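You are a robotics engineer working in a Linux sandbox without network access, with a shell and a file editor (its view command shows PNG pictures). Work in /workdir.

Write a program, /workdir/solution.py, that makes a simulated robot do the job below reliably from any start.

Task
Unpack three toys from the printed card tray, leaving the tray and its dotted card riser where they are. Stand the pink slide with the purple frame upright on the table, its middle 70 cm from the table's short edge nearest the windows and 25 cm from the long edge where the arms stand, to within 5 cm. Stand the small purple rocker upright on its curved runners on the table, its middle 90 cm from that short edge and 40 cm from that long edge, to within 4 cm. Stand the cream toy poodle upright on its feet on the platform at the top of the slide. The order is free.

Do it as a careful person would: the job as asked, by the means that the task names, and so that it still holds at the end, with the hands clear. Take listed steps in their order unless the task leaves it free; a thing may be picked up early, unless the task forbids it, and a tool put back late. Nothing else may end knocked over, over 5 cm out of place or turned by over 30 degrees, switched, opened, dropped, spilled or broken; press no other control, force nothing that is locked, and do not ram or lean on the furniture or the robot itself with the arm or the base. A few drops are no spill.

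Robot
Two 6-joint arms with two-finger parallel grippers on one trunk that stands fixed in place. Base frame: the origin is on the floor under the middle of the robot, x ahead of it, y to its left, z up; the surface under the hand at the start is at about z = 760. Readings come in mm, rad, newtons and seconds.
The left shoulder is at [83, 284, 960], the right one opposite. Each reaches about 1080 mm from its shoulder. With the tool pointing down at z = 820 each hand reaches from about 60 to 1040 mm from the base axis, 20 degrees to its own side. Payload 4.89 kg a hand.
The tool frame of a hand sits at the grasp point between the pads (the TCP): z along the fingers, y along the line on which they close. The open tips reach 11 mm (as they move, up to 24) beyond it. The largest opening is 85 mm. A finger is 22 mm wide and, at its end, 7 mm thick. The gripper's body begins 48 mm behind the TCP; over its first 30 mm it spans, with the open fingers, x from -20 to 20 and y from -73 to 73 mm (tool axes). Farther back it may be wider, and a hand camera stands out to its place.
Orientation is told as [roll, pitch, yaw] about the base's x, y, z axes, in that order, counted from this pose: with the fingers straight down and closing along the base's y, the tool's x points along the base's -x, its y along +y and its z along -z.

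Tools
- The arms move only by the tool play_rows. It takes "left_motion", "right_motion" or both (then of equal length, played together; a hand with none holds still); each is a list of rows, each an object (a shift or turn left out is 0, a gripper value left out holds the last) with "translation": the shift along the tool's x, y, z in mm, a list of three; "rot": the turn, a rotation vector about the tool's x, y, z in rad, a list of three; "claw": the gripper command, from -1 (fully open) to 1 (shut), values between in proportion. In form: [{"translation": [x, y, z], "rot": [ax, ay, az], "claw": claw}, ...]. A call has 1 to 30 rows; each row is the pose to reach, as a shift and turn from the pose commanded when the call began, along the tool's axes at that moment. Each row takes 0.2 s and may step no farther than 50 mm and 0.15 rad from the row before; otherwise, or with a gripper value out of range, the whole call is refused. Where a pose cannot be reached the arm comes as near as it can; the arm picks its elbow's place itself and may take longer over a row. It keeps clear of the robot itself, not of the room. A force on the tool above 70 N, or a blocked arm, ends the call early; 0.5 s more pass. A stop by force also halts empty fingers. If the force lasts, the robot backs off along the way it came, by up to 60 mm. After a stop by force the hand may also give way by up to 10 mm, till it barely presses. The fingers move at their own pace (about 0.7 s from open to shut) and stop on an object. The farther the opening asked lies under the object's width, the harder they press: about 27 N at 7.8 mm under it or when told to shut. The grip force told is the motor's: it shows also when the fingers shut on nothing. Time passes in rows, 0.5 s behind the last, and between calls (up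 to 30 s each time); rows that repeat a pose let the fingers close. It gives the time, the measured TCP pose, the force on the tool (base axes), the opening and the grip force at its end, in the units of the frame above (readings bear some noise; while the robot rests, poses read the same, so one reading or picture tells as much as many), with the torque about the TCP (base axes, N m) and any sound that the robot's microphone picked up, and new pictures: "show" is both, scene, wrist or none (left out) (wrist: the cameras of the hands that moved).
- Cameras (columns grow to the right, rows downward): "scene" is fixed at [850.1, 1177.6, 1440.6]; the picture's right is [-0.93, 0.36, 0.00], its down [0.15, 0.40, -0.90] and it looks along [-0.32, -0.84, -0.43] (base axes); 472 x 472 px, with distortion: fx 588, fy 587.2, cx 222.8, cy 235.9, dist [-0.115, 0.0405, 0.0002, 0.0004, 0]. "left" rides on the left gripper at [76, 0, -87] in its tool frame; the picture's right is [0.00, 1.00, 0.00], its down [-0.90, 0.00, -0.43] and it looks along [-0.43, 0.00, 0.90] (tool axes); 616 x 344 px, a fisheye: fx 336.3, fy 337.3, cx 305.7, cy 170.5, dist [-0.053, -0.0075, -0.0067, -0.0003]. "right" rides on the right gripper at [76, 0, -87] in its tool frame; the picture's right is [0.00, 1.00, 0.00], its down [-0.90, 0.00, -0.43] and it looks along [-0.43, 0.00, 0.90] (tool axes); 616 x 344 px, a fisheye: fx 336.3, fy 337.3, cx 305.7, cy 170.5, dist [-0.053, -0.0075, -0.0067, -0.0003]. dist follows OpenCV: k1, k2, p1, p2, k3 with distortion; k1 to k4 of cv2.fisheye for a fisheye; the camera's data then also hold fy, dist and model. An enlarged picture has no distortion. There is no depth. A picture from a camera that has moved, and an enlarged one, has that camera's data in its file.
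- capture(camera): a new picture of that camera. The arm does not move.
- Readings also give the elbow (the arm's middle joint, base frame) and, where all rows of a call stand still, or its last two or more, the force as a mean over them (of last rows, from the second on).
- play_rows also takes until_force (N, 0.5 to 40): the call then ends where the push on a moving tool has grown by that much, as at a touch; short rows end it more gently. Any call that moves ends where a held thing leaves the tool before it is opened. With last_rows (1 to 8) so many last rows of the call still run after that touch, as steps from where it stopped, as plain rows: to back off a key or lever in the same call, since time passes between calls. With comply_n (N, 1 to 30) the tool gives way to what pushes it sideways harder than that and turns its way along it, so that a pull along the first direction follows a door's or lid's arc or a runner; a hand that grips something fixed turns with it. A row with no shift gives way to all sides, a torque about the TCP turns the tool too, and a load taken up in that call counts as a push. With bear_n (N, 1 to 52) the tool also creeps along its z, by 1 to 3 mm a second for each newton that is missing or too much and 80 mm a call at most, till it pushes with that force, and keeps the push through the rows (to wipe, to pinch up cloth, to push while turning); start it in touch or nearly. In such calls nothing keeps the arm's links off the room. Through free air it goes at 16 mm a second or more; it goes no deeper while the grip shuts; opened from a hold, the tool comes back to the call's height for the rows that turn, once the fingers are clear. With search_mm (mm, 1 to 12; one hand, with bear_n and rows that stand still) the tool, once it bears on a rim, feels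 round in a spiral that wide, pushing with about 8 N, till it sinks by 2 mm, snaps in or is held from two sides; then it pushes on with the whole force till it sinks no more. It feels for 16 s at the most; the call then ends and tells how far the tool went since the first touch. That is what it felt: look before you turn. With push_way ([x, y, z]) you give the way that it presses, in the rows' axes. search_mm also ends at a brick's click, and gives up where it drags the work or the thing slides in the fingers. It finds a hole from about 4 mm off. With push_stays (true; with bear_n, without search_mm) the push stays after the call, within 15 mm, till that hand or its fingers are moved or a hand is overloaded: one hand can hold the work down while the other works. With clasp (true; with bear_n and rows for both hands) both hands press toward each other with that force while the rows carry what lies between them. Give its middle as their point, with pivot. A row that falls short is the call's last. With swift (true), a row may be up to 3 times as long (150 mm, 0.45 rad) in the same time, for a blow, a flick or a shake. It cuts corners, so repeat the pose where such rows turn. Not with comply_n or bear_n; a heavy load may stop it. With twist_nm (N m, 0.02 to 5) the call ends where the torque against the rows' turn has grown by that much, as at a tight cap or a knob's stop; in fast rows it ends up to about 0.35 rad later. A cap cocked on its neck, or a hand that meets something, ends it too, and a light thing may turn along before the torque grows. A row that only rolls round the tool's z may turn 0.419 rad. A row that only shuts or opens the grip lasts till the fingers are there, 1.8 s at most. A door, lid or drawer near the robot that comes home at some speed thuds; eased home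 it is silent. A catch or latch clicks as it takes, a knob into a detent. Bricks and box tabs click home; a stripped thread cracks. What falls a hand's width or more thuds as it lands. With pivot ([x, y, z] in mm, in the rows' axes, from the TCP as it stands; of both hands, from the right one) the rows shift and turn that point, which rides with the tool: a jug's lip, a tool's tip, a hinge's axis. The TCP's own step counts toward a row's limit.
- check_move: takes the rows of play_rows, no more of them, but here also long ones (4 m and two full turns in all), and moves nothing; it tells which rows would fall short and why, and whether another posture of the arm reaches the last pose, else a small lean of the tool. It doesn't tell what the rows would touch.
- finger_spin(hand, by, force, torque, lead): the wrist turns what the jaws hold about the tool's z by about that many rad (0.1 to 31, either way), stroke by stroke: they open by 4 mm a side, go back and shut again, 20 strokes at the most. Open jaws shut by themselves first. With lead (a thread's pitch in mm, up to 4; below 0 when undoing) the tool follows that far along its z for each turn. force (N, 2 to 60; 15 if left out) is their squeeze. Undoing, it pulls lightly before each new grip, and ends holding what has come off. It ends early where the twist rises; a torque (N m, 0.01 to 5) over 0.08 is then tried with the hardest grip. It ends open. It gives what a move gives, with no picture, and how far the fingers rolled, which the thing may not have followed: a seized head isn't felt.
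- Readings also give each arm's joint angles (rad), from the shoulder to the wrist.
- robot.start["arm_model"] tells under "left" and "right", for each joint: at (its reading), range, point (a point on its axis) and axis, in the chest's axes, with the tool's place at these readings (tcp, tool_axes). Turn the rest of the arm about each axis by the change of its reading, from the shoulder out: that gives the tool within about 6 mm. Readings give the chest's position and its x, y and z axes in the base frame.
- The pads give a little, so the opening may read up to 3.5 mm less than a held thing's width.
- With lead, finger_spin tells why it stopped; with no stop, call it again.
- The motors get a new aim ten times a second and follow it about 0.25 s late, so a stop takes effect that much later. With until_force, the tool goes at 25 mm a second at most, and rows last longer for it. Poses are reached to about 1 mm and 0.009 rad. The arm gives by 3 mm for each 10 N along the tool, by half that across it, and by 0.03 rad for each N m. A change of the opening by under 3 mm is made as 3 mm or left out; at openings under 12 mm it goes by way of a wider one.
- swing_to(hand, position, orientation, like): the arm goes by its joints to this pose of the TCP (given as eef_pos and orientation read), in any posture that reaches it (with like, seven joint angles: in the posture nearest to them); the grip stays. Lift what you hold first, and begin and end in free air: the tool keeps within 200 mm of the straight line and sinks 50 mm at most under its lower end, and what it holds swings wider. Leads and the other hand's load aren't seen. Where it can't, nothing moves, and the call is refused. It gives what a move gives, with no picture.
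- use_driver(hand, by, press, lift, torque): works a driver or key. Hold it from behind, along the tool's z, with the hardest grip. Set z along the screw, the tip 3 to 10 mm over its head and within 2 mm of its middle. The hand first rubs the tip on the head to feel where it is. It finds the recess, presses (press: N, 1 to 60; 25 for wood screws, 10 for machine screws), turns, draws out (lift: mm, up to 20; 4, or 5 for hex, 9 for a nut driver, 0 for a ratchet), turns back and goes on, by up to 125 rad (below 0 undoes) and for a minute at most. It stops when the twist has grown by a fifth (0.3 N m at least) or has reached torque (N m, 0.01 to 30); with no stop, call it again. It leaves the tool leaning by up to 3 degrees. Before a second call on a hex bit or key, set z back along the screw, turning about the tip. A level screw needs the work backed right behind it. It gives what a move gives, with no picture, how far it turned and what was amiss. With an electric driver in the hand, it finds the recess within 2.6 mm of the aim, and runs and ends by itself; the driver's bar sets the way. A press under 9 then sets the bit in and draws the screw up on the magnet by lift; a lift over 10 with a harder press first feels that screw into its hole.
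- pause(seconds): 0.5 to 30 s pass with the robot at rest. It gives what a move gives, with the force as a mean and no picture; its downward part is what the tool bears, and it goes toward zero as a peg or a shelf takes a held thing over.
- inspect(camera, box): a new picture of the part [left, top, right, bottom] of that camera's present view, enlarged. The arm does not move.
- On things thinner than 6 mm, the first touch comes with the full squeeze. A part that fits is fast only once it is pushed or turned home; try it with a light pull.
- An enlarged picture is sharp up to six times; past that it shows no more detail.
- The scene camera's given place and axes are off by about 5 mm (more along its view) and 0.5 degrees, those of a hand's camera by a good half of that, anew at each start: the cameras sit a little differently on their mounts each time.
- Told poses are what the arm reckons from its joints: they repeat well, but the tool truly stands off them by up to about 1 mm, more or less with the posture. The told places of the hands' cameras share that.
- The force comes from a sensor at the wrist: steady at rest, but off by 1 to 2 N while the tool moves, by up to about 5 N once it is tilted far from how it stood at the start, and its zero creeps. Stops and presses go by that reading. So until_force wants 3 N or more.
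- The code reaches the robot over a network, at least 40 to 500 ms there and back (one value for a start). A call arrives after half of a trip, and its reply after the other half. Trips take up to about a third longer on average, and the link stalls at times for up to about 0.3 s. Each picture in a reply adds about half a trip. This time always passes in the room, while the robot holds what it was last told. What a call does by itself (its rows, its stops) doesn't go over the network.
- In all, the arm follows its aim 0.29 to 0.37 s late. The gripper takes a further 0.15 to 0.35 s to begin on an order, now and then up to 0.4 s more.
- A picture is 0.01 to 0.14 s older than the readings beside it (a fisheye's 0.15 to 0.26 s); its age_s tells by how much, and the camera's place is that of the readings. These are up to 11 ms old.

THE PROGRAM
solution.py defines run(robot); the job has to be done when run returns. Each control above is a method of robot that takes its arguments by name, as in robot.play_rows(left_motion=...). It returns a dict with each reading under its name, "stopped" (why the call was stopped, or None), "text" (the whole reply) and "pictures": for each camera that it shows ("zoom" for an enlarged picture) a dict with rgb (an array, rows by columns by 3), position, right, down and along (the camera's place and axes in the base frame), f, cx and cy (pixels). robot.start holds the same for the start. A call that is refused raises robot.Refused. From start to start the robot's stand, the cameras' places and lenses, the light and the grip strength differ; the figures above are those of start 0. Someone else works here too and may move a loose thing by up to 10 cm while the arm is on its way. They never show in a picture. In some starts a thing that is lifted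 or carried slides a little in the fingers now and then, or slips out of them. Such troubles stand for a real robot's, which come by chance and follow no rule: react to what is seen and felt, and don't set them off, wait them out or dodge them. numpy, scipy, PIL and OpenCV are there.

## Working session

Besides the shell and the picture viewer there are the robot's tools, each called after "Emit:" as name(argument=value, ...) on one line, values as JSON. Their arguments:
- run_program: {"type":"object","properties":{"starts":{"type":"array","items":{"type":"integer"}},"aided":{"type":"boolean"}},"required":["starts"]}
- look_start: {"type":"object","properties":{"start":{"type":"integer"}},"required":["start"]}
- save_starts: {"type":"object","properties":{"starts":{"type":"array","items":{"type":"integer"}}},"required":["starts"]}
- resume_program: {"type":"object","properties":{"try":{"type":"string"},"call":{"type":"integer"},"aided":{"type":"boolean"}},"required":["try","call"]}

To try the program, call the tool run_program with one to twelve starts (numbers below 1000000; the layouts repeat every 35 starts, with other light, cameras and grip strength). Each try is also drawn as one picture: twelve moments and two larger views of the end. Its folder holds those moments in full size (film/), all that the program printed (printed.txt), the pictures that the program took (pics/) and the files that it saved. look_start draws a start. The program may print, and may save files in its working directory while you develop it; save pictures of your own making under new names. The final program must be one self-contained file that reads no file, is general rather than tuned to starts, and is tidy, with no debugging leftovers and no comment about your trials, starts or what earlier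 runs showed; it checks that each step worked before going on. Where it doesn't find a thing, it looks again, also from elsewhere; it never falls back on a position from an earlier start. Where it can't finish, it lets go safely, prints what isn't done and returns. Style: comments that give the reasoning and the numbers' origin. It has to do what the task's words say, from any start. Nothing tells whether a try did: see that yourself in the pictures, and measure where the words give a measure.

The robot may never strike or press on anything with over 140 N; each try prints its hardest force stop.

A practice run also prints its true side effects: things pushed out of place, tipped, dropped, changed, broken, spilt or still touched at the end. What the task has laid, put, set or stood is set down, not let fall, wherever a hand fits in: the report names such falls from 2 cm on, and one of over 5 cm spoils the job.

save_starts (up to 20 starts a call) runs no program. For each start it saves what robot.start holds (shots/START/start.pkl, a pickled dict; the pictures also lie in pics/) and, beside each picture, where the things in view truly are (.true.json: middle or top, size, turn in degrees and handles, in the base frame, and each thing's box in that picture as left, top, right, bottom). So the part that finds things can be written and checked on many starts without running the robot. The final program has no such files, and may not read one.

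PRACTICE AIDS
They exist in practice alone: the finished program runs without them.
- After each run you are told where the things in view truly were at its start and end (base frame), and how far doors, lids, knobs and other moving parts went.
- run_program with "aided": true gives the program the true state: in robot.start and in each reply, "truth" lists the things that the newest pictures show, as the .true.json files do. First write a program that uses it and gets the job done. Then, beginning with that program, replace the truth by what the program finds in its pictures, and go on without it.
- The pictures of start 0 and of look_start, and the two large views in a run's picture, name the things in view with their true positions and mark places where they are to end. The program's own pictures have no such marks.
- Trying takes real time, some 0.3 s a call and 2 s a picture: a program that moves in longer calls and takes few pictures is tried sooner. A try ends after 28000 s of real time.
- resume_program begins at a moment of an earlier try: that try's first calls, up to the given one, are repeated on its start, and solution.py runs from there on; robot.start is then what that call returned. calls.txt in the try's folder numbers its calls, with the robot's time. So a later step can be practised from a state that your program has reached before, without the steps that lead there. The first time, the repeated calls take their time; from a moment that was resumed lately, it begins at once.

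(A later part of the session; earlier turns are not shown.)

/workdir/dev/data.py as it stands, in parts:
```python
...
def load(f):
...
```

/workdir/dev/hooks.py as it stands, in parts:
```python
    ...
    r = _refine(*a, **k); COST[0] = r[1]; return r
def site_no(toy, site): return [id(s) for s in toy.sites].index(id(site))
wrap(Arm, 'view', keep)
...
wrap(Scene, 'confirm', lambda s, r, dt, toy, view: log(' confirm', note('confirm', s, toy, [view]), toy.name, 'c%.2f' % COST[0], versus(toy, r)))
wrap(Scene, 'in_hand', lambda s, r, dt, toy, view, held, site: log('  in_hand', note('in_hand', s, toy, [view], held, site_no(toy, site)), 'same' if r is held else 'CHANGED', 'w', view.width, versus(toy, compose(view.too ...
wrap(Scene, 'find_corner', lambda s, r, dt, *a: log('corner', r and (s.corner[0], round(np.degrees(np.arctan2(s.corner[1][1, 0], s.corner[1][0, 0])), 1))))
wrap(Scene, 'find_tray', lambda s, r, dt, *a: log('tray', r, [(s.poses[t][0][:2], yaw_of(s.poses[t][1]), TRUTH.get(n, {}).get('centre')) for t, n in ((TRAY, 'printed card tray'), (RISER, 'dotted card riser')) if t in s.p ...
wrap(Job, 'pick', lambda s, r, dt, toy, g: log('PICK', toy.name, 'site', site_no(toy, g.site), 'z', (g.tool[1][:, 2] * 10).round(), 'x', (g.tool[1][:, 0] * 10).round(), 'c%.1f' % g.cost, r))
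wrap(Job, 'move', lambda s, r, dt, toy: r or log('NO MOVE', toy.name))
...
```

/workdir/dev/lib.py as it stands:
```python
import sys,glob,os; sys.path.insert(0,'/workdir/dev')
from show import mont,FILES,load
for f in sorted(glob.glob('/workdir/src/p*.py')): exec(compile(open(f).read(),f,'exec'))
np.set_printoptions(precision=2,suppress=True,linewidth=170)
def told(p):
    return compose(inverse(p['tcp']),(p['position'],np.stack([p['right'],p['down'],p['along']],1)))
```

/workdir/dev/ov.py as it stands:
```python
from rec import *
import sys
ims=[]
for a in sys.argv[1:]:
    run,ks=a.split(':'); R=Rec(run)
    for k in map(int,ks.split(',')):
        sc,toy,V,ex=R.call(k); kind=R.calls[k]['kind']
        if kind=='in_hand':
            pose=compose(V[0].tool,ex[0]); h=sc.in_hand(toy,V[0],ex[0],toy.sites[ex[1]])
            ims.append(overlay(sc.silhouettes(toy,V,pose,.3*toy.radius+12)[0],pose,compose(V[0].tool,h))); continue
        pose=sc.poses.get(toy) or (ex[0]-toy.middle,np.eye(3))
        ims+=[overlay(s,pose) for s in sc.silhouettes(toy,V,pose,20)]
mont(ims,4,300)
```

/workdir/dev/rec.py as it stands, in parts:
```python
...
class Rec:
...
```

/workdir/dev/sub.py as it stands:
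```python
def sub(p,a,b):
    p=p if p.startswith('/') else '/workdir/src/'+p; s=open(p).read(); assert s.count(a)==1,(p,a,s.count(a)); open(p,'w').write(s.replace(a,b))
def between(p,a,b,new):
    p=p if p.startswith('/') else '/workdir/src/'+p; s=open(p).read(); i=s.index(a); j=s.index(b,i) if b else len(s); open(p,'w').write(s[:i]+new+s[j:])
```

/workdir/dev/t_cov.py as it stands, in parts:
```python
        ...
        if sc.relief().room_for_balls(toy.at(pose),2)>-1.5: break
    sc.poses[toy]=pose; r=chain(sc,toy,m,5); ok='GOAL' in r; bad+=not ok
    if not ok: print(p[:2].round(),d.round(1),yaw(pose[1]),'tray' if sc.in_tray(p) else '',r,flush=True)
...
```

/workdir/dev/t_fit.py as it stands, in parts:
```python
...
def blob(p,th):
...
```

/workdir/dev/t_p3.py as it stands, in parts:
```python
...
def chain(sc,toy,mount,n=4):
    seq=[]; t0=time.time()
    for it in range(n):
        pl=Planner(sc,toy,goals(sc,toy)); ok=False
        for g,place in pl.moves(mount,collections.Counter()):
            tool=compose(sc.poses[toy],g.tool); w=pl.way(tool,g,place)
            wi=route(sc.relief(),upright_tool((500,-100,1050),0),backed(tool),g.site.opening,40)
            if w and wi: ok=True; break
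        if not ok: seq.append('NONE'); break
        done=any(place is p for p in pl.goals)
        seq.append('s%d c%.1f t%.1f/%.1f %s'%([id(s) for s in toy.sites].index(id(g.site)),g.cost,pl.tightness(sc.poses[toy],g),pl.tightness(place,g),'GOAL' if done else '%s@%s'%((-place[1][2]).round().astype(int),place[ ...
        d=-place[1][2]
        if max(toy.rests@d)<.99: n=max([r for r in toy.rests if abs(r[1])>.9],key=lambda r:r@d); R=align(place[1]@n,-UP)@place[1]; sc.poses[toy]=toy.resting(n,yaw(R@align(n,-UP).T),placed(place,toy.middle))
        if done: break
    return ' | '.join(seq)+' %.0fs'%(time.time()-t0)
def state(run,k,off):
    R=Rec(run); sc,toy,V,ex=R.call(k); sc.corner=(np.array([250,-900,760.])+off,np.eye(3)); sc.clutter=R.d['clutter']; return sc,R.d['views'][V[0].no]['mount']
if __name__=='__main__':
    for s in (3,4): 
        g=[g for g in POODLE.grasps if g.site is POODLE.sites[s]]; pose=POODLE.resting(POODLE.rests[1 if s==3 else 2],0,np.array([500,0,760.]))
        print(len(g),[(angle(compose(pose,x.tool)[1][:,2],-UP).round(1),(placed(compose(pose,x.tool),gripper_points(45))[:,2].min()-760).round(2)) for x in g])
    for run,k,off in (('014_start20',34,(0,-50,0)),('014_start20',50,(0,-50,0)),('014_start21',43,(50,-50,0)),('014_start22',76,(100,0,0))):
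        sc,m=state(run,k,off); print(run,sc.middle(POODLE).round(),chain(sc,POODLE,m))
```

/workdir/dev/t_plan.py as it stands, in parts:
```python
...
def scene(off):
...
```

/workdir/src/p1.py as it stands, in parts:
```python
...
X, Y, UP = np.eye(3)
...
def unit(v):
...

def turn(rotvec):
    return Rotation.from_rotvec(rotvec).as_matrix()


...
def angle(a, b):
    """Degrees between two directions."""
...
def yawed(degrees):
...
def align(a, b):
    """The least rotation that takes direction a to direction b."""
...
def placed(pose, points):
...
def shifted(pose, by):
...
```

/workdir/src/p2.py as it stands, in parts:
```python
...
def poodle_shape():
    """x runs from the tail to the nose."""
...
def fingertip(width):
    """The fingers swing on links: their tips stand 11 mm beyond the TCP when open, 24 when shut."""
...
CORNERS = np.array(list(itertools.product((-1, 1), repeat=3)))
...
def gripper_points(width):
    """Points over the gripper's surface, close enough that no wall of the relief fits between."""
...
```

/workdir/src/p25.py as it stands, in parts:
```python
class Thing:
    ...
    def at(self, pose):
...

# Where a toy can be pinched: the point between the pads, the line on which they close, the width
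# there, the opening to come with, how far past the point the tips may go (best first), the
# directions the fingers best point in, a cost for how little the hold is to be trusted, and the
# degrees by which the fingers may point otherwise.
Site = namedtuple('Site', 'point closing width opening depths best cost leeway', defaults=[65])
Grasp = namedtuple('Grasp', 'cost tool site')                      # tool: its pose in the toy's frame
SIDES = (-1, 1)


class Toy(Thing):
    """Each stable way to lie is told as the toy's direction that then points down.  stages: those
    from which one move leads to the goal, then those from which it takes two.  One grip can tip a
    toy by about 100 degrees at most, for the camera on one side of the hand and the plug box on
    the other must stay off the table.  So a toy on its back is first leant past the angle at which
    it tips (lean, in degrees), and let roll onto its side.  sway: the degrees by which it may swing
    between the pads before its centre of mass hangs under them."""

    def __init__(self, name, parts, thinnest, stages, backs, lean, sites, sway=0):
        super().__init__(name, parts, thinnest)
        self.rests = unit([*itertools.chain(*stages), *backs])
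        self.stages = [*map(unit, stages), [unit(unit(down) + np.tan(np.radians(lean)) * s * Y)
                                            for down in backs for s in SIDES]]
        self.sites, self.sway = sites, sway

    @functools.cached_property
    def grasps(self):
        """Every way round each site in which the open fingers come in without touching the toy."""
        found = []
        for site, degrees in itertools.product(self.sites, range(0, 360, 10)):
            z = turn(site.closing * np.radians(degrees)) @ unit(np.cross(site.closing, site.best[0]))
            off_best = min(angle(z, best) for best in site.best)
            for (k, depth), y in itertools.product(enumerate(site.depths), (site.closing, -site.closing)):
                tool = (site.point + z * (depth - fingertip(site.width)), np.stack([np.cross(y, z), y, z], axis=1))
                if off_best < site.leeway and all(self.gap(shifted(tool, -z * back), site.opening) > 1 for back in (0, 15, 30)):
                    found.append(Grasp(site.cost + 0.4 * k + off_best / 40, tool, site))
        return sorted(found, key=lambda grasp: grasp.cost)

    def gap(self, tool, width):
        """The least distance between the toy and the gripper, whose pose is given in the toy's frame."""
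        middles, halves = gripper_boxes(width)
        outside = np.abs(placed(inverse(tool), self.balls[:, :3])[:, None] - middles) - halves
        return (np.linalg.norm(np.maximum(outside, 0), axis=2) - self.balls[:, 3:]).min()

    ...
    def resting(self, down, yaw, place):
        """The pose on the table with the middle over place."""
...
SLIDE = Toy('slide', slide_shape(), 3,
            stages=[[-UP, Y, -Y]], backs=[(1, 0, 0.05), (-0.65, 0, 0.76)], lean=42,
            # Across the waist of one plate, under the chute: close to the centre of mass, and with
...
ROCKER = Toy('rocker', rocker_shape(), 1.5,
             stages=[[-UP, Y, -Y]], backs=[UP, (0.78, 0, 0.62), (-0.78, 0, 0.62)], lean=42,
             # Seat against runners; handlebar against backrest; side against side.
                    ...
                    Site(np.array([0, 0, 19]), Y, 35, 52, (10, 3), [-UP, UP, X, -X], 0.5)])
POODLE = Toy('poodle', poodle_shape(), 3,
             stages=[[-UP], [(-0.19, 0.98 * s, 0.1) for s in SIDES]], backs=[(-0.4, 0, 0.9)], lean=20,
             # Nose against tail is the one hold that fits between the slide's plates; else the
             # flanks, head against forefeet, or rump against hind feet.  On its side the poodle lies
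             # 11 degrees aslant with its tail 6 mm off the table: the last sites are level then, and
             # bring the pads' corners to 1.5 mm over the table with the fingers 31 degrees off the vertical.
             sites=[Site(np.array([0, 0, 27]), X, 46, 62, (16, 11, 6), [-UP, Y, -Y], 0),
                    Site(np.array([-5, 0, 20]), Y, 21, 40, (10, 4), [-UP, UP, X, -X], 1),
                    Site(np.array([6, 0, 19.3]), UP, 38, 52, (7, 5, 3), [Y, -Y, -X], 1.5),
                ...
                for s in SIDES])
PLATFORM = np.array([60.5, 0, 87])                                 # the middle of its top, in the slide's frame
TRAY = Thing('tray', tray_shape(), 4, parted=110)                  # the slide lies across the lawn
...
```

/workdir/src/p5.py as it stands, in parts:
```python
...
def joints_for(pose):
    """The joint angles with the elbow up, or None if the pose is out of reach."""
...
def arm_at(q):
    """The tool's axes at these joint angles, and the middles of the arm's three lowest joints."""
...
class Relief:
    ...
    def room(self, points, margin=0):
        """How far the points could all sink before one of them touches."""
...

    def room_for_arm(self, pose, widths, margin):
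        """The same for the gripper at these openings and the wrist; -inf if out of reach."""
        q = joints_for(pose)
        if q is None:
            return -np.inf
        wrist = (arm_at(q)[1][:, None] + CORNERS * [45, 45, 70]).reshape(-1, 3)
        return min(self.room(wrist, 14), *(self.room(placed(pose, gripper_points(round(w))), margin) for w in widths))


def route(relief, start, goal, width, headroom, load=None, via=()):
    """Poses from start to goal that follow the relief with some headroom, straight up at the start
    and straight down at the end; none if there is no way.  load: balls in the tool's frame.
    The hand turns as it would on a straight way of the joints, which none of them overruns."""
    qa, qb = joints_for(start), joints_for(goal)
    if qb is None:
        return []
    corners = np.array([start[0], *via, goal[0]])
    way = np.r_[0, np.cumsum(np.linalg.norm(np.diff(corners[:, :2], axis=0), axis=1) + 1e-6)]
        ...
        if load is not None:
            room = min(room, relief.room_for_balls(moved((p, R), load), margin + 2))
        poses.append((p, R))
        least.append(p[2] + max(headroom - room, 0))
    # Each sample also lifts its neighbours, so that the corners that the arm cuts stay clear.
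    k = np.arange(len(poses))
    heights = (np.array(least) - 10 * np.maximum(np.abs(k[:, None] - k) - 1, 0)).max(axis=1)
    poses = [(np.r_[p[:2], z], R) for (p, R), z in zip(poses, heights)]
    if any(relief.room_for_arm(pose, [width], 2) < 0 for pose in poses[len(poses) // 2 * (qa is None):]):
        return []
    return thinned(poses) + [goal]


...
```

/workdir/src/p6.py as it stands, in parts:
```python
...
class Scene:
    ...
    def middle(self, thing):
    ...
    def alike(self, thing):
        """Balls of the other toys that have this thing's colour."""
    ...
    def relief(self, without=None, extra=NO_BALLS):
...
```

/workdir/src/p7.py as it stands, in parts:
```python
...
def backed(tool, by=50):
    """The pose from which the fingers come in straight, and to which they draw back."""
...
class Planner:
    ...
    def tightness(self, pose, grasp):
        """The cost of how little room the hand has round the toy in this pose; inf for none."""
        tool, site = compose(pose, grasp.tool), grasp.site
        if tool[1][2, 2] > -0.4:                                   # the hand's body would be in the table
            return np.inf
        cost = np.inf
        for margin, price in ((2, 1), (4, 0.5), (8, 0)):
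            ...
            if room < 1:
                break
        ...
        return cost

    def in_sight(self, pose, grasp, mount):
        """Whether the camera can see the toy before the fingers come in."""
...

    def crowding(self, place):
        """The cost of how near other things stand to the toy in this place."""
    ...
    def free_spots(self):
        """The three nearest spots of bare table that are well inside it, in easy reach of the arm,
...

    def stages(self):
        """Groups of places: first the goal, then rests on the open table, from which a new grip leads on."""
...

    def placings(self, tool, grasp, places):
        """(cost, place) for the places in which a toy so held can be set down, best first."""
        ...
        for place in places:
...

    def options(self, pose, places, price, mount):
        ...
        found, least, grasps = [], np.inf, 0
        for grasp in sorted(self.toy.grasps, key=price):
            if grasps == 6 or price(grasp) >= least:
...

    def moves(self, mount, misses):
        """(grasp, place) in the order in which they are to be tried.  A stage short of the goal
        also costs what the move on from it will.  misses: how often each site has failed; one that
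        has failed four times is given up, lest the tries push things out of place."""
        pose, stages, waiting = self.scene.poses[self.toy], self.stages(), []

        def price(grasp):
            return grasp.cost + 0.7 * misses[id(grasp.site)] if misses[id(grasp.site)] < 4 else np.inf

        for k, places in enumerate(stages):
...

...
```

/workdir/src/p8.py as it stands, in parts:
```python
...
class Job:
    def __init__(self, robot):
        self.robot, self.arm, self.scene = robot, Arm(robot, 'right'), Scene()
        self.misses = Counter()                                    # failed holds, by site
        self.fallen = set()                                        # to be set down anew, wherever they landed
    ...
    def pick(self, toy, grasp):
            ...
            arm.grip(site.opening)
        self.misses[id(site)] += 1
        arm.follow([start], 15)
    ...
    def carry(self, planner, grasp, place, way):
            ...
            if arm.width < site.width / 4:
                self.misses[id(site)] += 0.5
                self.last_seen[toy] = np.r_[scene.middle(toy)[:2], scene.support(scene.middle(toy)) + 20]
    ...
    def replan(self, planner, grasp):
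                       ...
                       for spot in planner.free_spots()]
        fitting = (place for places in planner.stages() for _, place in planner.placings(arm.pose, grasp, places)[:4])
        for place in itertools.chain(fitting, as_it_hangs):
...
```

View /tmp/m.png

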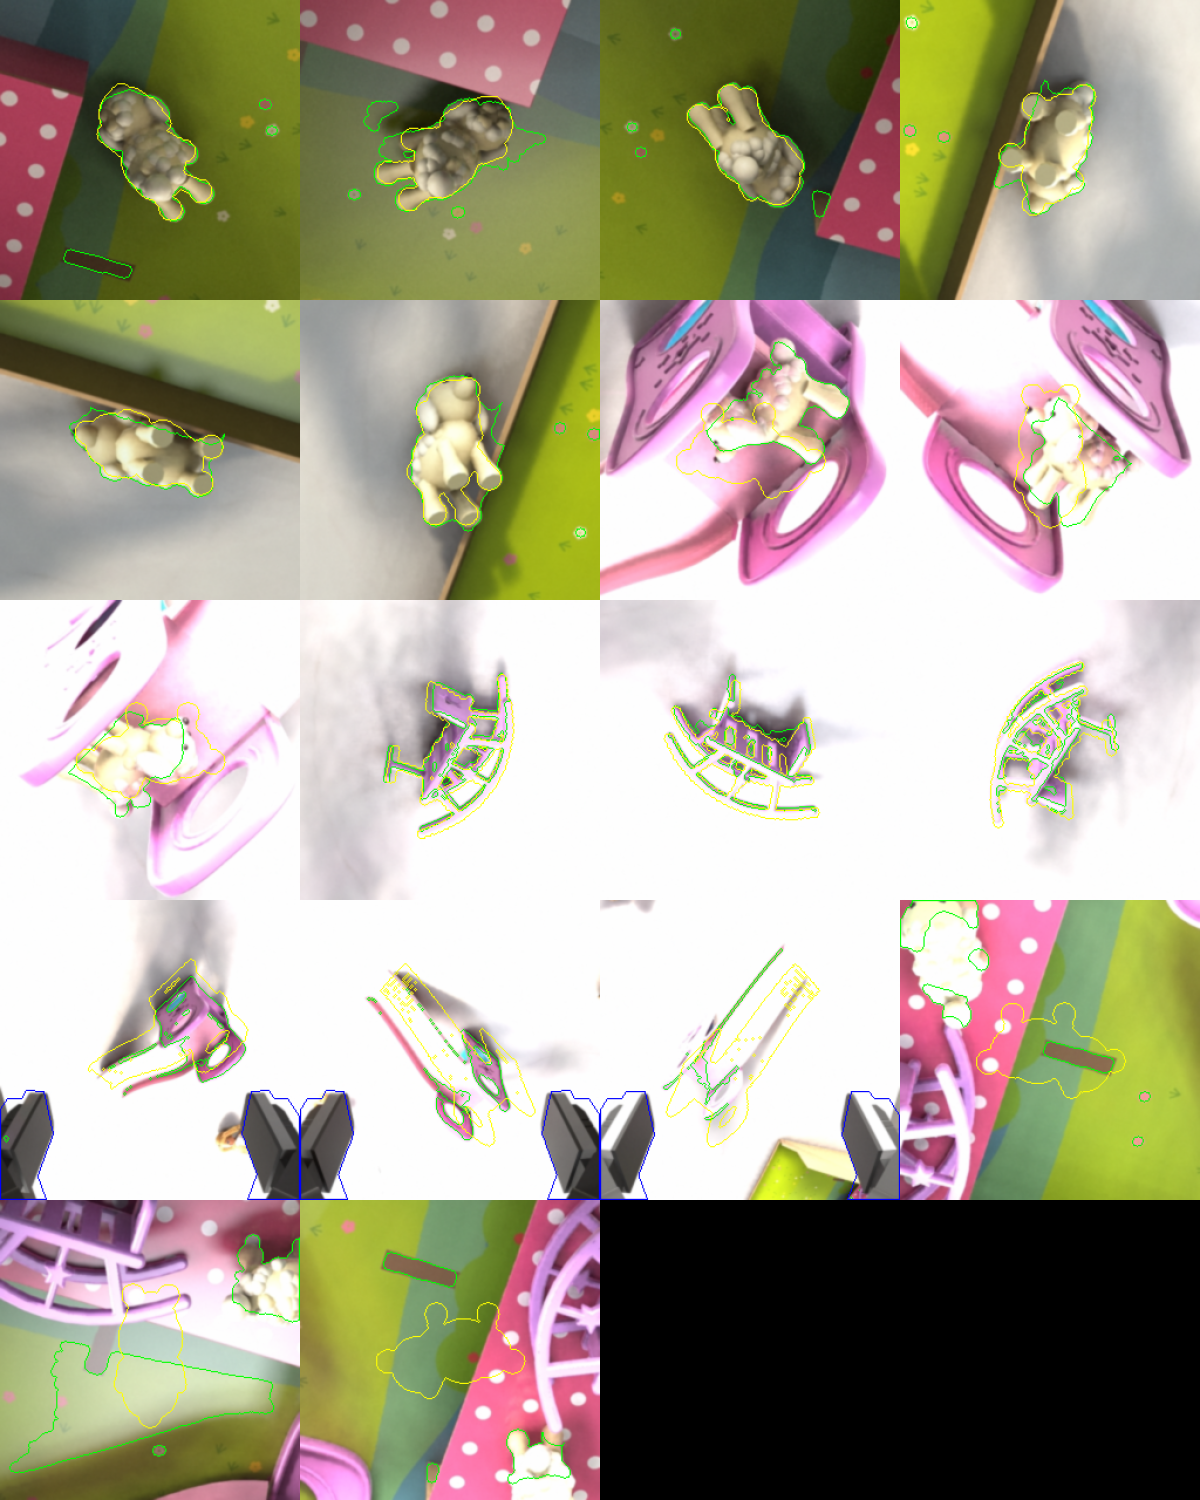

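Emit:
save_starts(starts=[100,101,102,103,104,105,200,201,202,203,204,205,206,207,208,209,210,211,212,213])

```text
shots/100: start.pkl, pics/000_scene.true.json, pics/000_right.true.json, pics/000_left.true.json
shots/101: start.pkl, pics/000_scene.true.json, pics/000_right.true.json, pics/000_left.true.json
shots/102: start.pkl, pics/000_scene.true.json, pics/000_right.true.json, pics/000_left.true.json
shots/103: start.pkl, pics/000_scene.true.json, pics/000_right.true.json, pics/000_left.true.json
shots/104: start.pkl, pics/000_scene.true.json, pics/000_right.true.json, pics/000_left.true.json
shots/105: start.pkl, pics/000_scene.true.json, pics/000_right.true.json, pics/000_left.true.json
shots/200: start.pkl, pics/000_scene.true.json, pics/000_right.true.json, pics/000_left.true.json
shots/201: start.pkl, pics/000_scene.true.json, pics/000_right.true.json, pics/000_left.true.json
shots/202: start.pkl, pics/000_scene.true.json, pics/000_right.true.json, pics/000_left.true.json
shots/203: start.pkl, pics/000_scene.true.json, pics/000_right.true.json, pics/000_left.true.json
shots/204: start.pkl, pics/000_scene.true.json, pics/000_right.true.json, pics/000_left.true.json
shots/205: start.pkl, pics/000_scene.true.json, pics/000_right.true.json, pics/000_left.true.json
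shots/206: start.pkl, pics/000_scene.true.json, pics/000_right.true.json, pics/000_left.true.json
shots/207: start.pkl, pics/000_scene.true.json, pics/000_right.true.json, pics/000_left.true.json
shots/208: start.pkl, pics/000_scene.true.json, pics/000_right.true.json, pics/000_left.true.json
shots/209: start.pkl, pics/000_scene.true.json, pics/000_right.true.json, pics/000_left.true.json
shots/210: start.pkl, pics/000_scene.true.json, pics/000_right.true.json, pics/000_left.true.json
shots/211: start.pkl, pics/000_scene.true.json, pics/000_right.true.json, pics/000_left.true.json
shots/212: start.pkl, pics/000_scene.true.json, pics/000_right.true.json, pics/000_left.true.json
shots/213: start.pkl, pics/000_scene.true.json, pics/000_right.true.json, pics/000_left.true.json
```

Emit:
save_starts(starts=[214,215,216,217,218,219,220,221,222,223,224,225,226,227,228,229,230,231,232,233])

```text
shots/214: start.pkl, pics/000_scene.true.json, pics/000_right.true.json, pics/000_left.true.json
shots/215: start.pkl, pics/000_scene.true.json, pics/000_right.true.json, pics/000_left.true.json
shots/216: start.pkl, pics/000_scene.true.json, pics/000_right.true.json, pics/000_left.true.json
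shots/217: start.pkl, pics/000_scene.true.json, pics/000_right.true.json, pics/000_left.true.json
shots/218: start.pkl, pics/000_scene.true.json, pics/000_right.true.json, pics/000_left.true.json
shots/219: start.pkl, pics/000_scene.true.json, pics/000_right.true.json, pics/000_left.true.json
shots/220: start.pkl, pics/000_scene.true.json, pics/000_right.true.json, pics/000_left.true.json
shots/221: start.pkl, pics/000_scene.true.json, pics/000_right.true.json, pics/000_left.true.json
shots/222: start.pkl, pics/000_scene.true.json, pics/000_right.true.json, pics/000_left.true.json
shots/223: start.pkl, pics/000_scene.true.json, pics/000_right.true.json, pics/000_left.true.json
shots/224: start.pkl, pics/000_scene.true.json, pics/000_right.true.json, pics/000_left.true.json
shots/225: start.pkl, pics/000_scene.true.json, pics/000_right.true.json, pics/000_left.true.json
shots/226: start.pkl, pics/000_scene.true.json, pics/000_right.true.json, pics/000_left.true.json
shots/227: start.pkl, pics/000_scene.true.json, pics/000_right.true.json, pics/000_left.true.json
shots/228: start.pkl, pics/000_scene.true.json, pics/000_right.true.json, pics/000_left.true.json
shots/229: start.pkl, pics/000_scene.true.json, pics/000_right.true.json, pics/000_left.true.json
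shots/230: start.pkl, pics/000_scene.true.json, pics/000_right.true.json, pics/000_left.true.json
shots/231: start.pkl, pics/000_scene.true.json, pics/000_right.true.json, pics/000_left.true.json
shots/232: start.pkl, pics/000_scene.true.json, pics/000_right.true.json, pics/000_left.true.json
shots/233: start.pkl, pics/000_scene.true.json, pics/000_right.true.json, pics/000_left.true.json
```

```bash
cd /workdir && cat > dev/t_exp.py <<'E'
import pickle,glob,numpy as np,cv2,os
rows=[]
for d in glob.glob('/workdir/shots/*'):
    s=pickle.load(open(d+'/start.pkl','rb')); P=s['pictures']
    r=[int(os.path.basename(d))]
    for c in ('right','left','scene'):
        a=P[c]['rgb']; r+=[int(np.percentile(a.mean(axis=2),75)),int(100*(a.min(axis=2)>245).mean())]
    rows.append((r,P))
rows.sort(key=lambda r:-r[0][2]*1000-r[0][1])
print(len(rows),' | '.join('%d: %d/%d %d/%d'%tuple(r[:5]) for r,_ in rows))
ims=[]
for r,P in rows[:7]+rows[-3:]:
    im=np.hstack([cv2.resize(P[c]['rgb'],(w,130),interpolation=cv2.INTER_AREA) for c,w in (('right',233),('left',233),('scene',130))]); cv2.putText(im,str(r[0]),(5,20),0,.7,(255,0,0),2); ims.append(im)
cv2.imwrite('/tmp/m.png',np.hstack([np.vstack(ims[:5]),np.vstack(ims[5:])])[...,::-1])
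E
python3 dev/t_exp.py
```

```text
75 101: 255/78 177/0 | 210: 244/17 207/2 | 32: 236/9 218/2 | 229: 202/9 177/0 | 233: 235/5 164/0 | 102: 232/5 179/0 | 211: 224/5 167/0 | 228: 221/5 213/0 | 19: 230/4 187/0 | 200: 224/4 178/0 | 218: 234/3 238/0 | 203: 231/3 139/0 | 14: 217/3 191/0 | 105: 213/3 176/0 | 16: 211/3 190/0 | 22: 203/3 186/0 | 29: 237/2 206/0 | 18: 236/2 214/1 | 20: 211/2 161/0 | 15: 207/2 201/0 | 1: 207/2 188/1 | 12: 204/2 187/0 | 21: 182/2 174/0 | 227: 180/2 183/0 | 23: 221/1 198/0 | 9: 217/1 210/2 | 230: 209/1 215/1 | 100: 197/1 182/0 | 209: 224/0 199/0 | 225: 221/0 186/0 | 17: 220/0 176/0 | 223: 217/0 178/0 | 5: 216/0 169/0 | 10: 215/0 190/0 | 217: 214/0 142/0 | 207: 211/0 218/2 | 4: 211/0 200/0 | 26: 209/0 199/3 | 232: 209/0 194/0 | 3: 206/0 201/0 | 25: 206/0 214/0 | 34: 206/0 195/0 | 231: 205/0 194/0 | 213: 205/0 197/1 | 226: 205/0 167/0 | 11: 202/0 219/2 | 221: 201/0 171/0 | 224: 200/0 191/0 | 204: 198/0 170/0 | 201: 198/0 200/0 | 2: 197/0 208/0 | 103: 197/0 180/0 | 219: 196/0 159/0 | 212: 196/0 192/0 | 31: 195/0 187/0 | 205: 194/0 161/0 | 222: 194/0 215/0 | 24: 193/0 203/0 | 216: 193/0 193/0 | 33: 192/0 160/0 | 6: 192/0 222/2 | 7: 191/0 192/0 | 28: 190/0 196/1 | 104: 187/0 185/0 | 220: 184/0 172/0 | 8: 183/0 185/0 | 202: 182/0 176/0 | 13: 181/0 178/0 | 208: 181/0 195/1 | 215: 180/0 195/1 | 30: 178/0 178/0 | 0: 177/0 193/1 | 206: 175/0 191/0 | 27: 172/0 180/0 | 214: 172/0 183/0
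```

View /tmp/m.png

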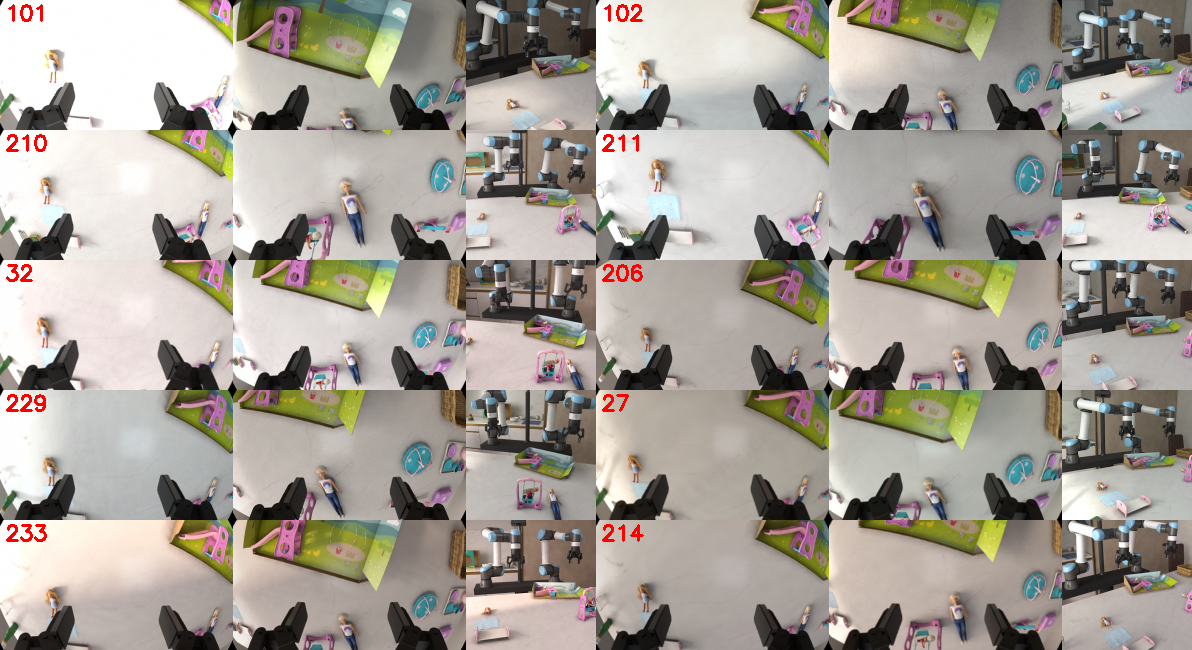

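```bash
cd /workdir/dev
cat > /tmp/h.py <<'E'
import sys; sys.path.insert(0,'/workdir/dev')
from rec import *
B=POODLE.balls
g=np.stack(np.meshgrid(np.arange(-25,25,.7),np.arange(-13,13,.7),np.arange(0,40,.7)),-1).reshape(-1,3)
com=g[(cdist(g,B[:,:3])<B[:,3]).any(1)].mean(0); print('com',com.round(1),'middle',POODLE.middle.round(1),'blob',POODLE.blob.round(1))
D=unit(np.random.default_rng(0).normal(size=(20000,3))); h=((B[:,:3]-com)@D.T+B[:,3:]).max(0)
from scipy.spatial import cKDTree
nb=cKDTree(D).query(D,25)[1]; nxt=nb[np.arange(len(D)),h[nb].argmin(1)]
for _ in range(200): nxt=nxt[nxt]
for k,n in Counter(nxt).most_common(14): print(D[k].round(2),'h %.1f share %.2f tilt %d'%(h[k],n/len(D),angle(D[k],-UP)))
for run,ks in (('018_start100',(37,40,43)),('018_start102',(34,39,42)),('017_start27',(35,38)),('014_start20',(35,51)),('014_start21',(44,)),('014_start22',(77,)),('018_start101',(49,))):
    R=Rec(run)
    for k in ks:
        p=R.calls[k]['poses'].get('poodle')
        if p is not None: print(run,k,(-p[1][2]).round(2),'low %.1f'%((POODLE.at(p)[:,2]-B[:,3]).min()-760))
E
python3 /tmp/h.py
```

```text
com [-0.4  0.  21. ] middle [ 0.   0.  19.3] blob [-0.7 -0.  15.7]
[-0.09 -1.   -0.  ] h 10.7 share 0.20 tilt 89
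[-0.14  0.99  0.04] h 10.7 share 0.18 tilt 92
[-0.26 -0.95  0.2 ] h 10.9 share 0.16 tilt 101
[ 0.25  0.96 -0.09] h 12.0 share 0.10 tilt 85
[-0.    1.   -0.07] h 10.7 share 0.08 tilt 86
[-0.2  -0.97  0.13] h 10.8 share 0.07 tilt 97
[-0.25  0.59  0.77] h 13.4 share 0.05 tilt 140
[ 0.01  0.01 -1.  ] h 21.1 share 0.04 tilt 0
[ 0.84  0.   -0.54] h 17.2 share 0.04 tilt 57
[-0.96  0.   -0.28] h 20.3 share 0.02 tilt 73
[ 0.83  0.32 -0.45] h 17.6 share 0.01 tilt 63
[-0.96  0.16 -0.25] h 20.4 share 0.01 tilt 75
[ 0.84 -0.29 -0.46] h 17.6 share 0.01 tilt 62
[-0.28  0.02  0.96] h 15.2 share 0.01 tilt 163
018_start100 37 [ 0.86 -0.   -0.5 ] low 1.7
018_start100 40 [ 0.88 -0.01 -0.48] low 0.6
018_start100 43 [ 0.88 -0.01 -0.47] low -0.3
018_start102 34 [-0.26  0.46  0.85] low 0.4
018_start102 39 [-0.26  0.45  0.86] low 1.0
018_start102 42 [-0.25  0.44  0.86] low 0.8
017_start27 35 [ 0.49 -0.86 -0.16] low 0.8
017_start27 38 [ 0.42 -0.89 -0.19] low -0.2
014_start20 35 [-0.19 -0.98  0.1 ] low 32.0
014_start20 51 [-0.19 -0.98  0.1 ] low 0.0
014_start21 44 [-0.19 -0.98  0.1 ] low 0.0
014_start22 77 [-0.19  0.98  0.1 ] low 0.0
018_start101 49 [-0.19 -0.98  0.1 ] low 87.0
```

```bash
cd /workdir/dev && cp -r ../src /tmp/src_018 && python3 - <<'E'
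from sub import *
between('p25.py','# Where a toy can be pinched','    def gap(self','''# Where a toy can be pinched: the point between the pads, the line on which they close, the width
# there, the opening to come with, how far past the point the tips may go (best first), the
# directions the fingers best point in, and a cost for how little the hold is to be trusted.
Site = namedtuple('Site', 'point closing width opening depths best cost', defaults=[(), (), 0])
Grasp = namedtuple('Grasp', 'cost tool site')                      # tool: its pose in the toy's frame
SIDES = (-1, 1)


def kind(site):
    """Holds that close along about the same line over about the same width fail alike."""
    return *np.abs(np.round(2 * site.closing)), round(site.width / 8)


class Toy(Thing):
    """Each stable way to lie is told as the toy's direction that then points down.  stages: those
    from which one move leads to the goal, then those from which it takes two.  One grip can tip a
    toy by about 100 degrees at most, for the camera on one side of the hand and the plug box on
    the other must stay off the table.  So a toy on one of its backs is first leant by 42 degrees,
    past the angle at which it tips, and let roll onto its side.  sway: the degrees by which it may
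    swing between the pads before its centre of mass hangs under them."""

    def __init__(self, name, parts, thinnest, sites, stages, backs=(), other_rests=(), sway=0):
        super().__init__(name, parts, thinnest)
        self.rests = unit([*itertools.chain(*stages), *backs, *other_rests])
        self.stages = [unit(stage) for stage in stages]
        self.leans = [unit(unit(down) + np.tan(np.radians(42)) * s * Y) for down in backs for s in SIDES]
        self.sites, self.sway = sites, sway

    def grasps(self, pose):
        """The holds at the toy's sites and, for a small toy, those that suit the way it lies."""
        return self.at_sites + (self.pinches(tuple(np.round(-pose[1][2], 3))) if self.radius < 50 else [])

    @functools.cached_property
    def at_sites(self):
        found = []
        for site, degrees in itertools.product(self.sites, range(0, 360, 10)):
            z = turn(site.closing * np.radians(degrees)) @ unit(np.cross(site.closing, site.best[0]))
            off_best = min(angle(z, best) for best in site.best)
            for k, depth in enumerate(site.depths if off_best < 65 else ()):
                found += self.entering(site, site.point + z * depth, z, site.cost + 0.4 * k + off_best / 40)
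        return found

    @functools.lru_cache
    def pinches(self, down):
        """Level pinches from all round, with the pads' corners just over what the toy lies on.  One
        holds if the toy meets each pad's face, not its edge, and at points that are opposite to
        within 22 degrees, well inside the friction of rubber."""
        found, down, centres, radii = [], unit(down), self.balls[:, :3], self.balls[:, 3]
        floor = (centres @ down + radii).max()
        for yaw, tilt, aside, lift in itertools.product(range(0, 180, 10), (0, -16, 16, -31, 31, -45, 45), (0, -7, 7), (1.6, 5)):
            y = align(-UP, down) @ yawed(yaw) @ X
            z = turn(y * np.radians(tilt)) @ down
            x = np.cross(y, z)
            tip = self.middle + aside * x
            tip = tip + z * (floor - lift - 11 * abs(x @ down) - tip @ down) / (z @ down)
            p = (centres - tip) @ np.stack([x, y, z], axis=1)
            past_edge = np.hypot(np.maximum(np.abs(p[:, 0]) - 11, 0), np.maximum(p[:, 2], 0)) / radii
            reach = np.outer(SIDES, p[:, 1]) + radii * np.sqrt(np.maximum(1 - past_edge ** 2, 0)) - 99 * (past_edge >= 1)
            low, high = reach.max(axis=1)
            share = np.exp((reach - [[low], [high]]) / 0.7)        # the pads give, so near misses bear too
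            share /= share.sum(axis=1, keepdims=True)
            contacts, width = share @ p, low + high
            skew = np.degrees(np.arctan2(np.hypot(*(contacts[1] - contacts[0])[::2]), width))
            inside = min(11 - np.abs(contacts[:, 0]).max(), -contacts[:, 2].max(), 37 + contacts[:, 2].min())
            if skew < 22 and (share @ past_edge).max() < 0.35 and inside > -1 and 12 < width < 70:
                tip = tip + y * (high - low) / 2
                point = tip + contacts[:, 0].mean() * x + contacts[:, 2].mean() * z
                cost = 1 + skew / 15 + abs(tilt) / 60 + max(1 - inside / 6, 0) + np.linalg.norm(point - self.middle) / 20
                found += self.entering(Site(point, y, width, width + 13), tip, z, cost)
        return found

    def entering(self, site, tip, z, cost):
        """The hold with the hand either way round, if the open fingers come in without touching the toy."""
        tools = [(tip - z * fingertip(site.width), np.stack([np.cross(y, z), y, z], axis=1)) for y in (site.closing, -site.closing)]
        return [Grasp(cost, tool, site) for tool in tools
                if all(self.gap(shifted(tool, -z * back), site.opening) > 1 for back in (0, 15, 30))]

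''')
sub('p25.py',"backs=[(1, 0, 0.05), (-0.65, 0, 0.76)], lean=42,","backs=[(1, 0, 0.05), (-0.65, 0, 0.76)],")
sub('p25.py',"(-0.78, 0, 0.62)], lean=42,","(-0.78, 0, 0.62)],")
between('p25.py',"POODLE = Toy(","PLATFORM =","""POODLE = Toy('poodle', poodle_shape(), 3,
             # The low points of its hull: on a flank, on nose and forefeet, on tail and hind feet;
             # then on a cheek, and on its back.
             stages=[[-UP], [(-0.19, 0.98 * s, 0.1) for s in SIDES] + [(0.86, 0, -0.5), (-0.96, 0, -0.28)]],
             other_rests=[(x, y * s, z) for x, y, z in ((0.42, 0.89, -0.18), (-0.25, 0.46, 0.85)) for s in SIDES] + [(-0.3, 0, 0.95)],
             # Nose against tail is the one hold that fits between the slide's plates.
             sites=[Site(np.array([0, 0, 27]), X, 46, 62, (20, 16, 11), [-UP], 0)])
""")
sub('p7.py',"""        if tool[1][2, 2] > -0.4:                                   # the hand's body would be in the table
            return np.inf
""","""        tips = placed(tool, CORNERS[1::2] * [11, site.width / 2 + 7, fingertip(site.width)])
        if tool[1][2, 2] > -0.4 or self.relief.room(tips) < 1:     # the hand's body or a tip would be in the table
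            return np.inf
""")
between('p7.py',"    def stages(self):","    def placings(",'''    def stages(self, pose):
        """Groups of places: first the goal, then rests on the open table from which a new grip leads
        on, and last what only helps: a lean, or the open table for a toy that is hemmed in."""
        toy, spots = self.toy, self.free_spots()
        as_it_lies = [-pose[1][2]] if self.crowding(pose) > 0 else []
        return [self.goals] + [[toy.resting(down, yaw, spot) for down in stage for spot in spots for yaw in range(0, 360, 20)]
                               for stage in (*toy.stages, toy.leans + as_it_lies)]

''')
sub('p7.py',"sorted(self.toy.grasps, key=price)","sorted(self.toy.grasps(pose), key=price)")
sub('p7.py',"""        also costs what the move on from it will.  misses: how often each site has failed; one that
        has failed four times is given up, lest the tries push things out of place.\"\"\"
        pose, stages, waiting = self.scene.poses[self.toy], self.stages(), []

        def price(grasp):
            return grasp.cost + 0.7 * misses[id(grasp.site)] if misses[id(grasp.site)] < 4 else np.inf
""","""        also costs what the move on from it will.  misses: how often each kind of hold has failed; one
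        that has failed four times is given up, lest the tries push things out of place.\"\"\"
        pose = self.scene.poses[self.toy]
        stages, waiting = self.stages(pose), []

        def price(grasp):
            failures = misses[kind(grasp.site)]
            return grasp.cost + 0.7 * failures if failures < 4 else np.inf
""")
sub('p8.py',"self.misses[id(site)] += 1","self.misses[self.kind] += 1".replace('self.kind','toy, kind(site)'))
sub('p8.py',"self.misses[id(site)] += 0.5","self.misses[toy, kind(site)] += 0.5")
sub('p7.py',"misses[kind(grasp.site)]","misses[self.toy, kind(grasp.site)]")
sub('p8.py',"planner.stages()","planner.stages(now)")
sub('p8.py',"# failed holds, by site","# failed holds, by toy and kind")
sub('/workdir/dev/hooks.py',"def site_no(toy, site): return [id(s) for s in toy.sites].index(id(site))","def site_no(toy, site): return ([id(s) for s in toy.sites] + [id(site)]).index(id(site))")
sub('/workdir/dev/hooks.py',"held, site_no(toy, site)),","held, tuple(site)),")
sub('/workdir/dev/hooks.py',"'site', site_no(toy, g.site), 'z',","'site', site_no(toy, g.site), 'w%.1f' % g.site.width, 'y', (g.site.closing * 10).round(), 'z',")
sub('/workdir/dev/ov.py',"toy.sites[ex[1]])","toy.sites[ex[1]] if isinstance(ex[1],int) else Site(*ex[1]))")
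sub('/workdir/dev/t_p3.py',"'s%d c%.1f t%.1f/%.1f %s'%([id(s) for s in toy.sites].index(id(g.site)),","'y%s w%.0f c%.1f t%.1f/%.1f %s'%((g.site.closing*10).round().astype(int),g.site.width,")
between('/workdir/dev/t_p3.py',"if __name__",None,"""if __name__=='__main__':
    for d in POODLE.rests: t=time.time(); print(d.round(2),len(POODLE.pinches(tuple(d))),'%.1fs'%(time.time()-t),end='; ')
    print()
    for run,k,off in (('018_start100',40,(50,0,0)),('018_start102',39,(50,0,0)),('017_start27',38,(50,0,0)),('018_start101',49,(100,0,0)),('014_start20',34,(0,-50,0)),('014_start20',50,(0,-50,0)),('014_start21',43,(50,-50,0)),('014_start22',76,(100,0,0))):
        sc,m=state(run,k,off); print(run,sc.middle(POODLE).round(),chain(sc,POODLE,m),flush=True)
""")
sub('/workdir/dev/t_p3.py',"if max(toy.rests@d)<.99:","if toy is not POODLE and max(toy.rests@d)<.99:")
E
timeout 550 python3 t_p3.py
```

```text
[-0. -0. -1.] 522 0.2s; [-0.19 -0.98  0.1 ] 920 0.3s; [-0.19  0.98  0.1 ] 920 0.3s; [ 0.86  0.   -0.5 ] 772 0.3s; [-0.96  0.   -0.28] 844 0.3s; [ 0.42 -0.89 -0.18] 938 0.3s; [ 0.42  0.89 -0.18] 938 0.3s; [-0.25 -0.46  0.85] 470 0.2s; [-0.25  0.46  0.85] 470 0.2s; [-0.3   0.    0.95] 452 0.2s; 
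018_start100 [388. 180. 778.] y[ 0 10  0] w21 c1.3 t1.5/0.5 [ 1  0 -1]@[ 468 -124] | y[ 0 10  0] w23 c1.4 t0.4/0.0 [ 0  0 -1]@[ 500 -390] | y[10  0  0] w46 c0.4 t0.0/0.7 GOAL 24s
018_start102 [537.  85. 777.] y[10  1  3] w45 c1.2 t0.8/0.4 [0 0 1]@[ 775 -141] | y[-4 -9  3] w23 c3.3 t0.8/0.0 [-1  0  0]@[ 549 -334] | y[ 0 10  0] w23 c1.7 t0.4/0.0 [ 0  0 -1]@[ 540 -350] | y[10  0  0] w46 c0.4 t0.0/0.7 GOAL 63s
017_start27 [549. 109. 774.] y[  0   2 -10] w39 c1.6 t0.9/0.4 [ 0 -1  0]@[ 751 -134] | y[9 4 1] w43 c3.5 t0.8/0.0 [ 0  0 -1]@[ 780 -230] | y[10  0  0] w46 c0.4 t0.0/0.7 GOAL 51s
018_start101 [ 656. -168.  858.] y[-9  1 -5] w47 c2.0 t1.6/0.4 [ 0 -1  0]@[ 524 -123] | y[10 -2 -2] w23 c3.4 t0.4/0.0 [ 0  0 -1]@[ 550 -430] | y[10  0  0] w46 c0.4 t0.0/0.7 GOAL 65s
014_start20 [279. 128. 803.] y[10 -2 -2] w23 c3.4 t0.4/0.0 [ 0  0 -1]@[ 730 -200] | y[10  0  0] w46 c0.4 t0.0/0.7 GOAL 26s
014_start20 [660. 112. 771.] y[-10   2   0] w46 c3.1 t0.8/0.1 [ 0  0 -1]@[ 730 -200] | y[10  0  0] w46 c0.4 t0.0/0.7 GOAL 34s
014_start21 [ 605. -130.  771.] y[10 -2 -2] w23 c3.4 t0.4/0.0 [ 0  0 -1]@[ 740 -280] | y[10  0  0] w46 c0.4 t0.0/0.7 GOAL 66s
014_start22 [783. 165. 771.] y[-8 -2  5] w23 c3.9 t0.4/0.1 [ 0  0 -1]@[ 590 -350] | y[10  0  0] w46 c0.8 t0.0/0.2 GOAL 36s
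```

```bash
cd /workdir/dev; sed -i "s/^if toy is POODLE: print('27:'.*//; s/r=chain(sc,toy,m,5); ok='GOAL' in r/r=chain(sc,toy,m,int(sys.argv[4]) if len(sys.argv)>4 else 5); ok='NONE' not in r/" t_cov.py; export OMP_NUM_THREADS=1 OPENBLAS_NUM_THREADS=1; (timeout 560 python3 t_cov.py p 45 0 1 > /tmp/c0.txt &  timeout 560 python3 t_cov.py p 45 1 1 > /tmp/c1.txt; wait); cat /tmp/c0.txt /tmp/c1.txt
```

```text
(no output)
```

```bash
cd /workdir/dev && cat > /tmp/pr.py <<'E'
import sys; sys.path.insert(0,'/workdir/dev')
from t_p3 import *
import cProfile,pstats
sc,m=state('018_start102',39,(50,0,0))
cProfile.run('print(chain(sc,POODLE,m,2))','/tmp/prof')
pstats.Stats('/tmp/prof').sort_stats('cumtime').print_stats(16)
E
OMP_NUM_THREADS=1 python3 /tmp/pr.py | cut -c1-150 | grep -v "^$"
```

```text
y[10  1  3] w45 c1.2 t0.8/0.4 [0 0 1]@[ 775 -141] | y[-4 -9  3] w23 c3.3 t0.8/0.0 [-1  0  0]@[ 549 -334] 55s
Fri Jan  1 23:35:43 2027    /tmp/prof
         56700910 function calls (56618776 primitive calls) in 54.812 seconds
   Ordered by: cumulative time
   List reduced from 268 to 16 due to restriction <16>
   ncalls  tottime  percall  cumtime  percall filename:lineno(function)
        1    0.000    0.000   54.813   54.813 {built-in method builtins.exec}
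        1    0.001    0.001   54.812   54.812 <string>:1(<module>)
        1    0.003    0.003   54.812   54.812 /workdir/dev/t_p3.py:4(chain)
        6    0.000    0.000   53.929    8.988 /workdir/src/p7.py:93(moves)
       24    0.048    0.002   53.590    2.233 /workdir/src/p7.py:79(options)
   225553    0.734    0.000   50.030    0.000 /workdir/src/p7.py:20(tightness)
143407/61297    0.065    0.000   46.810    0.001 {built-in method builtins.min}
   118084    0.118    0.000   46.730    0.000 /workdir/src/p7.py:28(<genexpr>)
    88775    0.601    0.000   46.502    0.001 /workdir/src/p5.py:151(room_for_arm)
    96223    3.339    0.000   18.089    0.000 /workdir/src/p5.py:16(joints_for)
   246640    0.204    0.000   17.728    0.000 /workdir/src/p5.py:157(<genexpr>)
   283971    0.820    0.000   15.126    0.000 /workdir/src/p5.py:144(room)
     6386    0.135    0.000   14.029    0.002 /workdir/src/p7.py:69(placings)
   284269    8.651    0.000   13.741    0.000 /workdir/src/p5.py:138(height)
```

```bash
cd /workdir/dev && python3 - <<'E'
from sub import *
import re
sub('p1.py','''def turn(rotvec):''','''def cross(a, b):
    """For two single vectors; np.cross takes twenty times as long."""
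    return np.array([a[1] * b[2] - a[2] * b[1], a[2] * b[0] - a[0] * b[2], a[0] * b[1] - a[1] * b[0]], float)


def turn(rotvec):''')
for f in ('p1.py','p25.py','p5.py','p8.py','p6.py'):
    s=open('/workdir/src/'+f).read(); s=s.replace('np.cross(','cross('); open('/workdir/src/'+f,'w').write(s)
between('p5.py','    def room_for_arm','def route(','''    def room_for_wrist(self, pose):
        """The same for the arm's three lowest joints; -inf if the pose is out of reach."""
        q = joints_for(pose)
        return -np.inf if q is None else self.room((arm_at(q)[1][:, None] + CORNERS * [45, 45, 70]).reshape(-1, 3), 14)


''')
sub('p5.py',"""    if any(relief.room_for_arm(pose, [width], 2) < 0 for pose in poses[len(poses) // 2 * (qa is None):]):""","""    if any(relief.room_for_wrist(pose) < 0 for pose in poses[len(poses) // 2 * (qa is None):]):""")
between('p7.py','        tips = placed(tool','    def in_sight','''        if min(self.relief.room_for_wrist(backed(tool, by)) for by in (0, 50)) < 1:
            return np.inf
        points = np.vstack([placed(backed(tool, by), gripper_points(round(width)))
                            for by, width in ((0, site.width), (0, site.opening), (25, site.opening), (50, site.opening))])
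        cost = np.inf
        for margin, price in ((2, 1), (4, 0.5), (8, 0)):
            room = self.relief.room(points, margin)
            if room < 1:
                break
            cost = min(cost, price + max(1 - room / 8, 0))
        return cost

    def suited(self, grasp, places):
        """The places that leave the hand's body and the fingertips above what the toy lies on."""
        if not places:
            return []
        ups = np.array([place[1][2] for place in places])
        tips = placed(grasp.tool, CORNERS[1::2] * [11, grasp.site.width / 2 + 7, fingertip(grasp.site.width)])
        kinds, which = np.unique(ups.round(4), axis=0, return_inverse=True)
        lowest = (kinds @ self.toy.balls[:, :3].T - self.toy.balls[:, 3]).min(axis=1)
        good = (kinds @ grasp.tool[1][:, 2] < -0.4) & ((kinds @ tips.T).min(axis=1) > lowest + 1)
        return list(itertools.compress(places, good[which]))

''')
E
grep -n "np.cross" ../src/*.py | cut -c1-110; grep -n "cross(" ../src/p5.py | cut -c1-140
```

```text
../src/p1.py:39:    """For two single vectors; np.cross takes twenty times as long."""
../src/p3.py:177:                J = np.c_[way, np.cross(points - centre, way)]
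../src/p4.py:26:            n = np.cross(a, b)
../src/p4.py:28:            heights.append(ea[2] + a[:, 2] * np.sum(np.cross(eb - ea, b) * n, axis=1) / np.sum
../src/p4.py:54:                + np.linspace(-length / 2, length / 2, 60)[:, None] * np.cross(UP, normal))
25:    link = unit(cross(z, side))
33:    n = cross(side, link)
34:    q = np.array([q0, q1, q2, q3, np.pi / 2 - np.arctan2(cross(n, z) @ link, n @ z),
35:                  np.arctan2(cross(R[:, 0], link) @ z, -link @ R[:, 0])])
43:    z = turn(link * (np.pi / 2 - q[4])) @ cross(side, link)
46:    return np.stack([x, cross(z, x), z], axis=1), forearm_end + np.array(
199:        if (np.linalg.norm(b) > 40 or np.linalg.norm(cross(a, unit(b))) > 2
```

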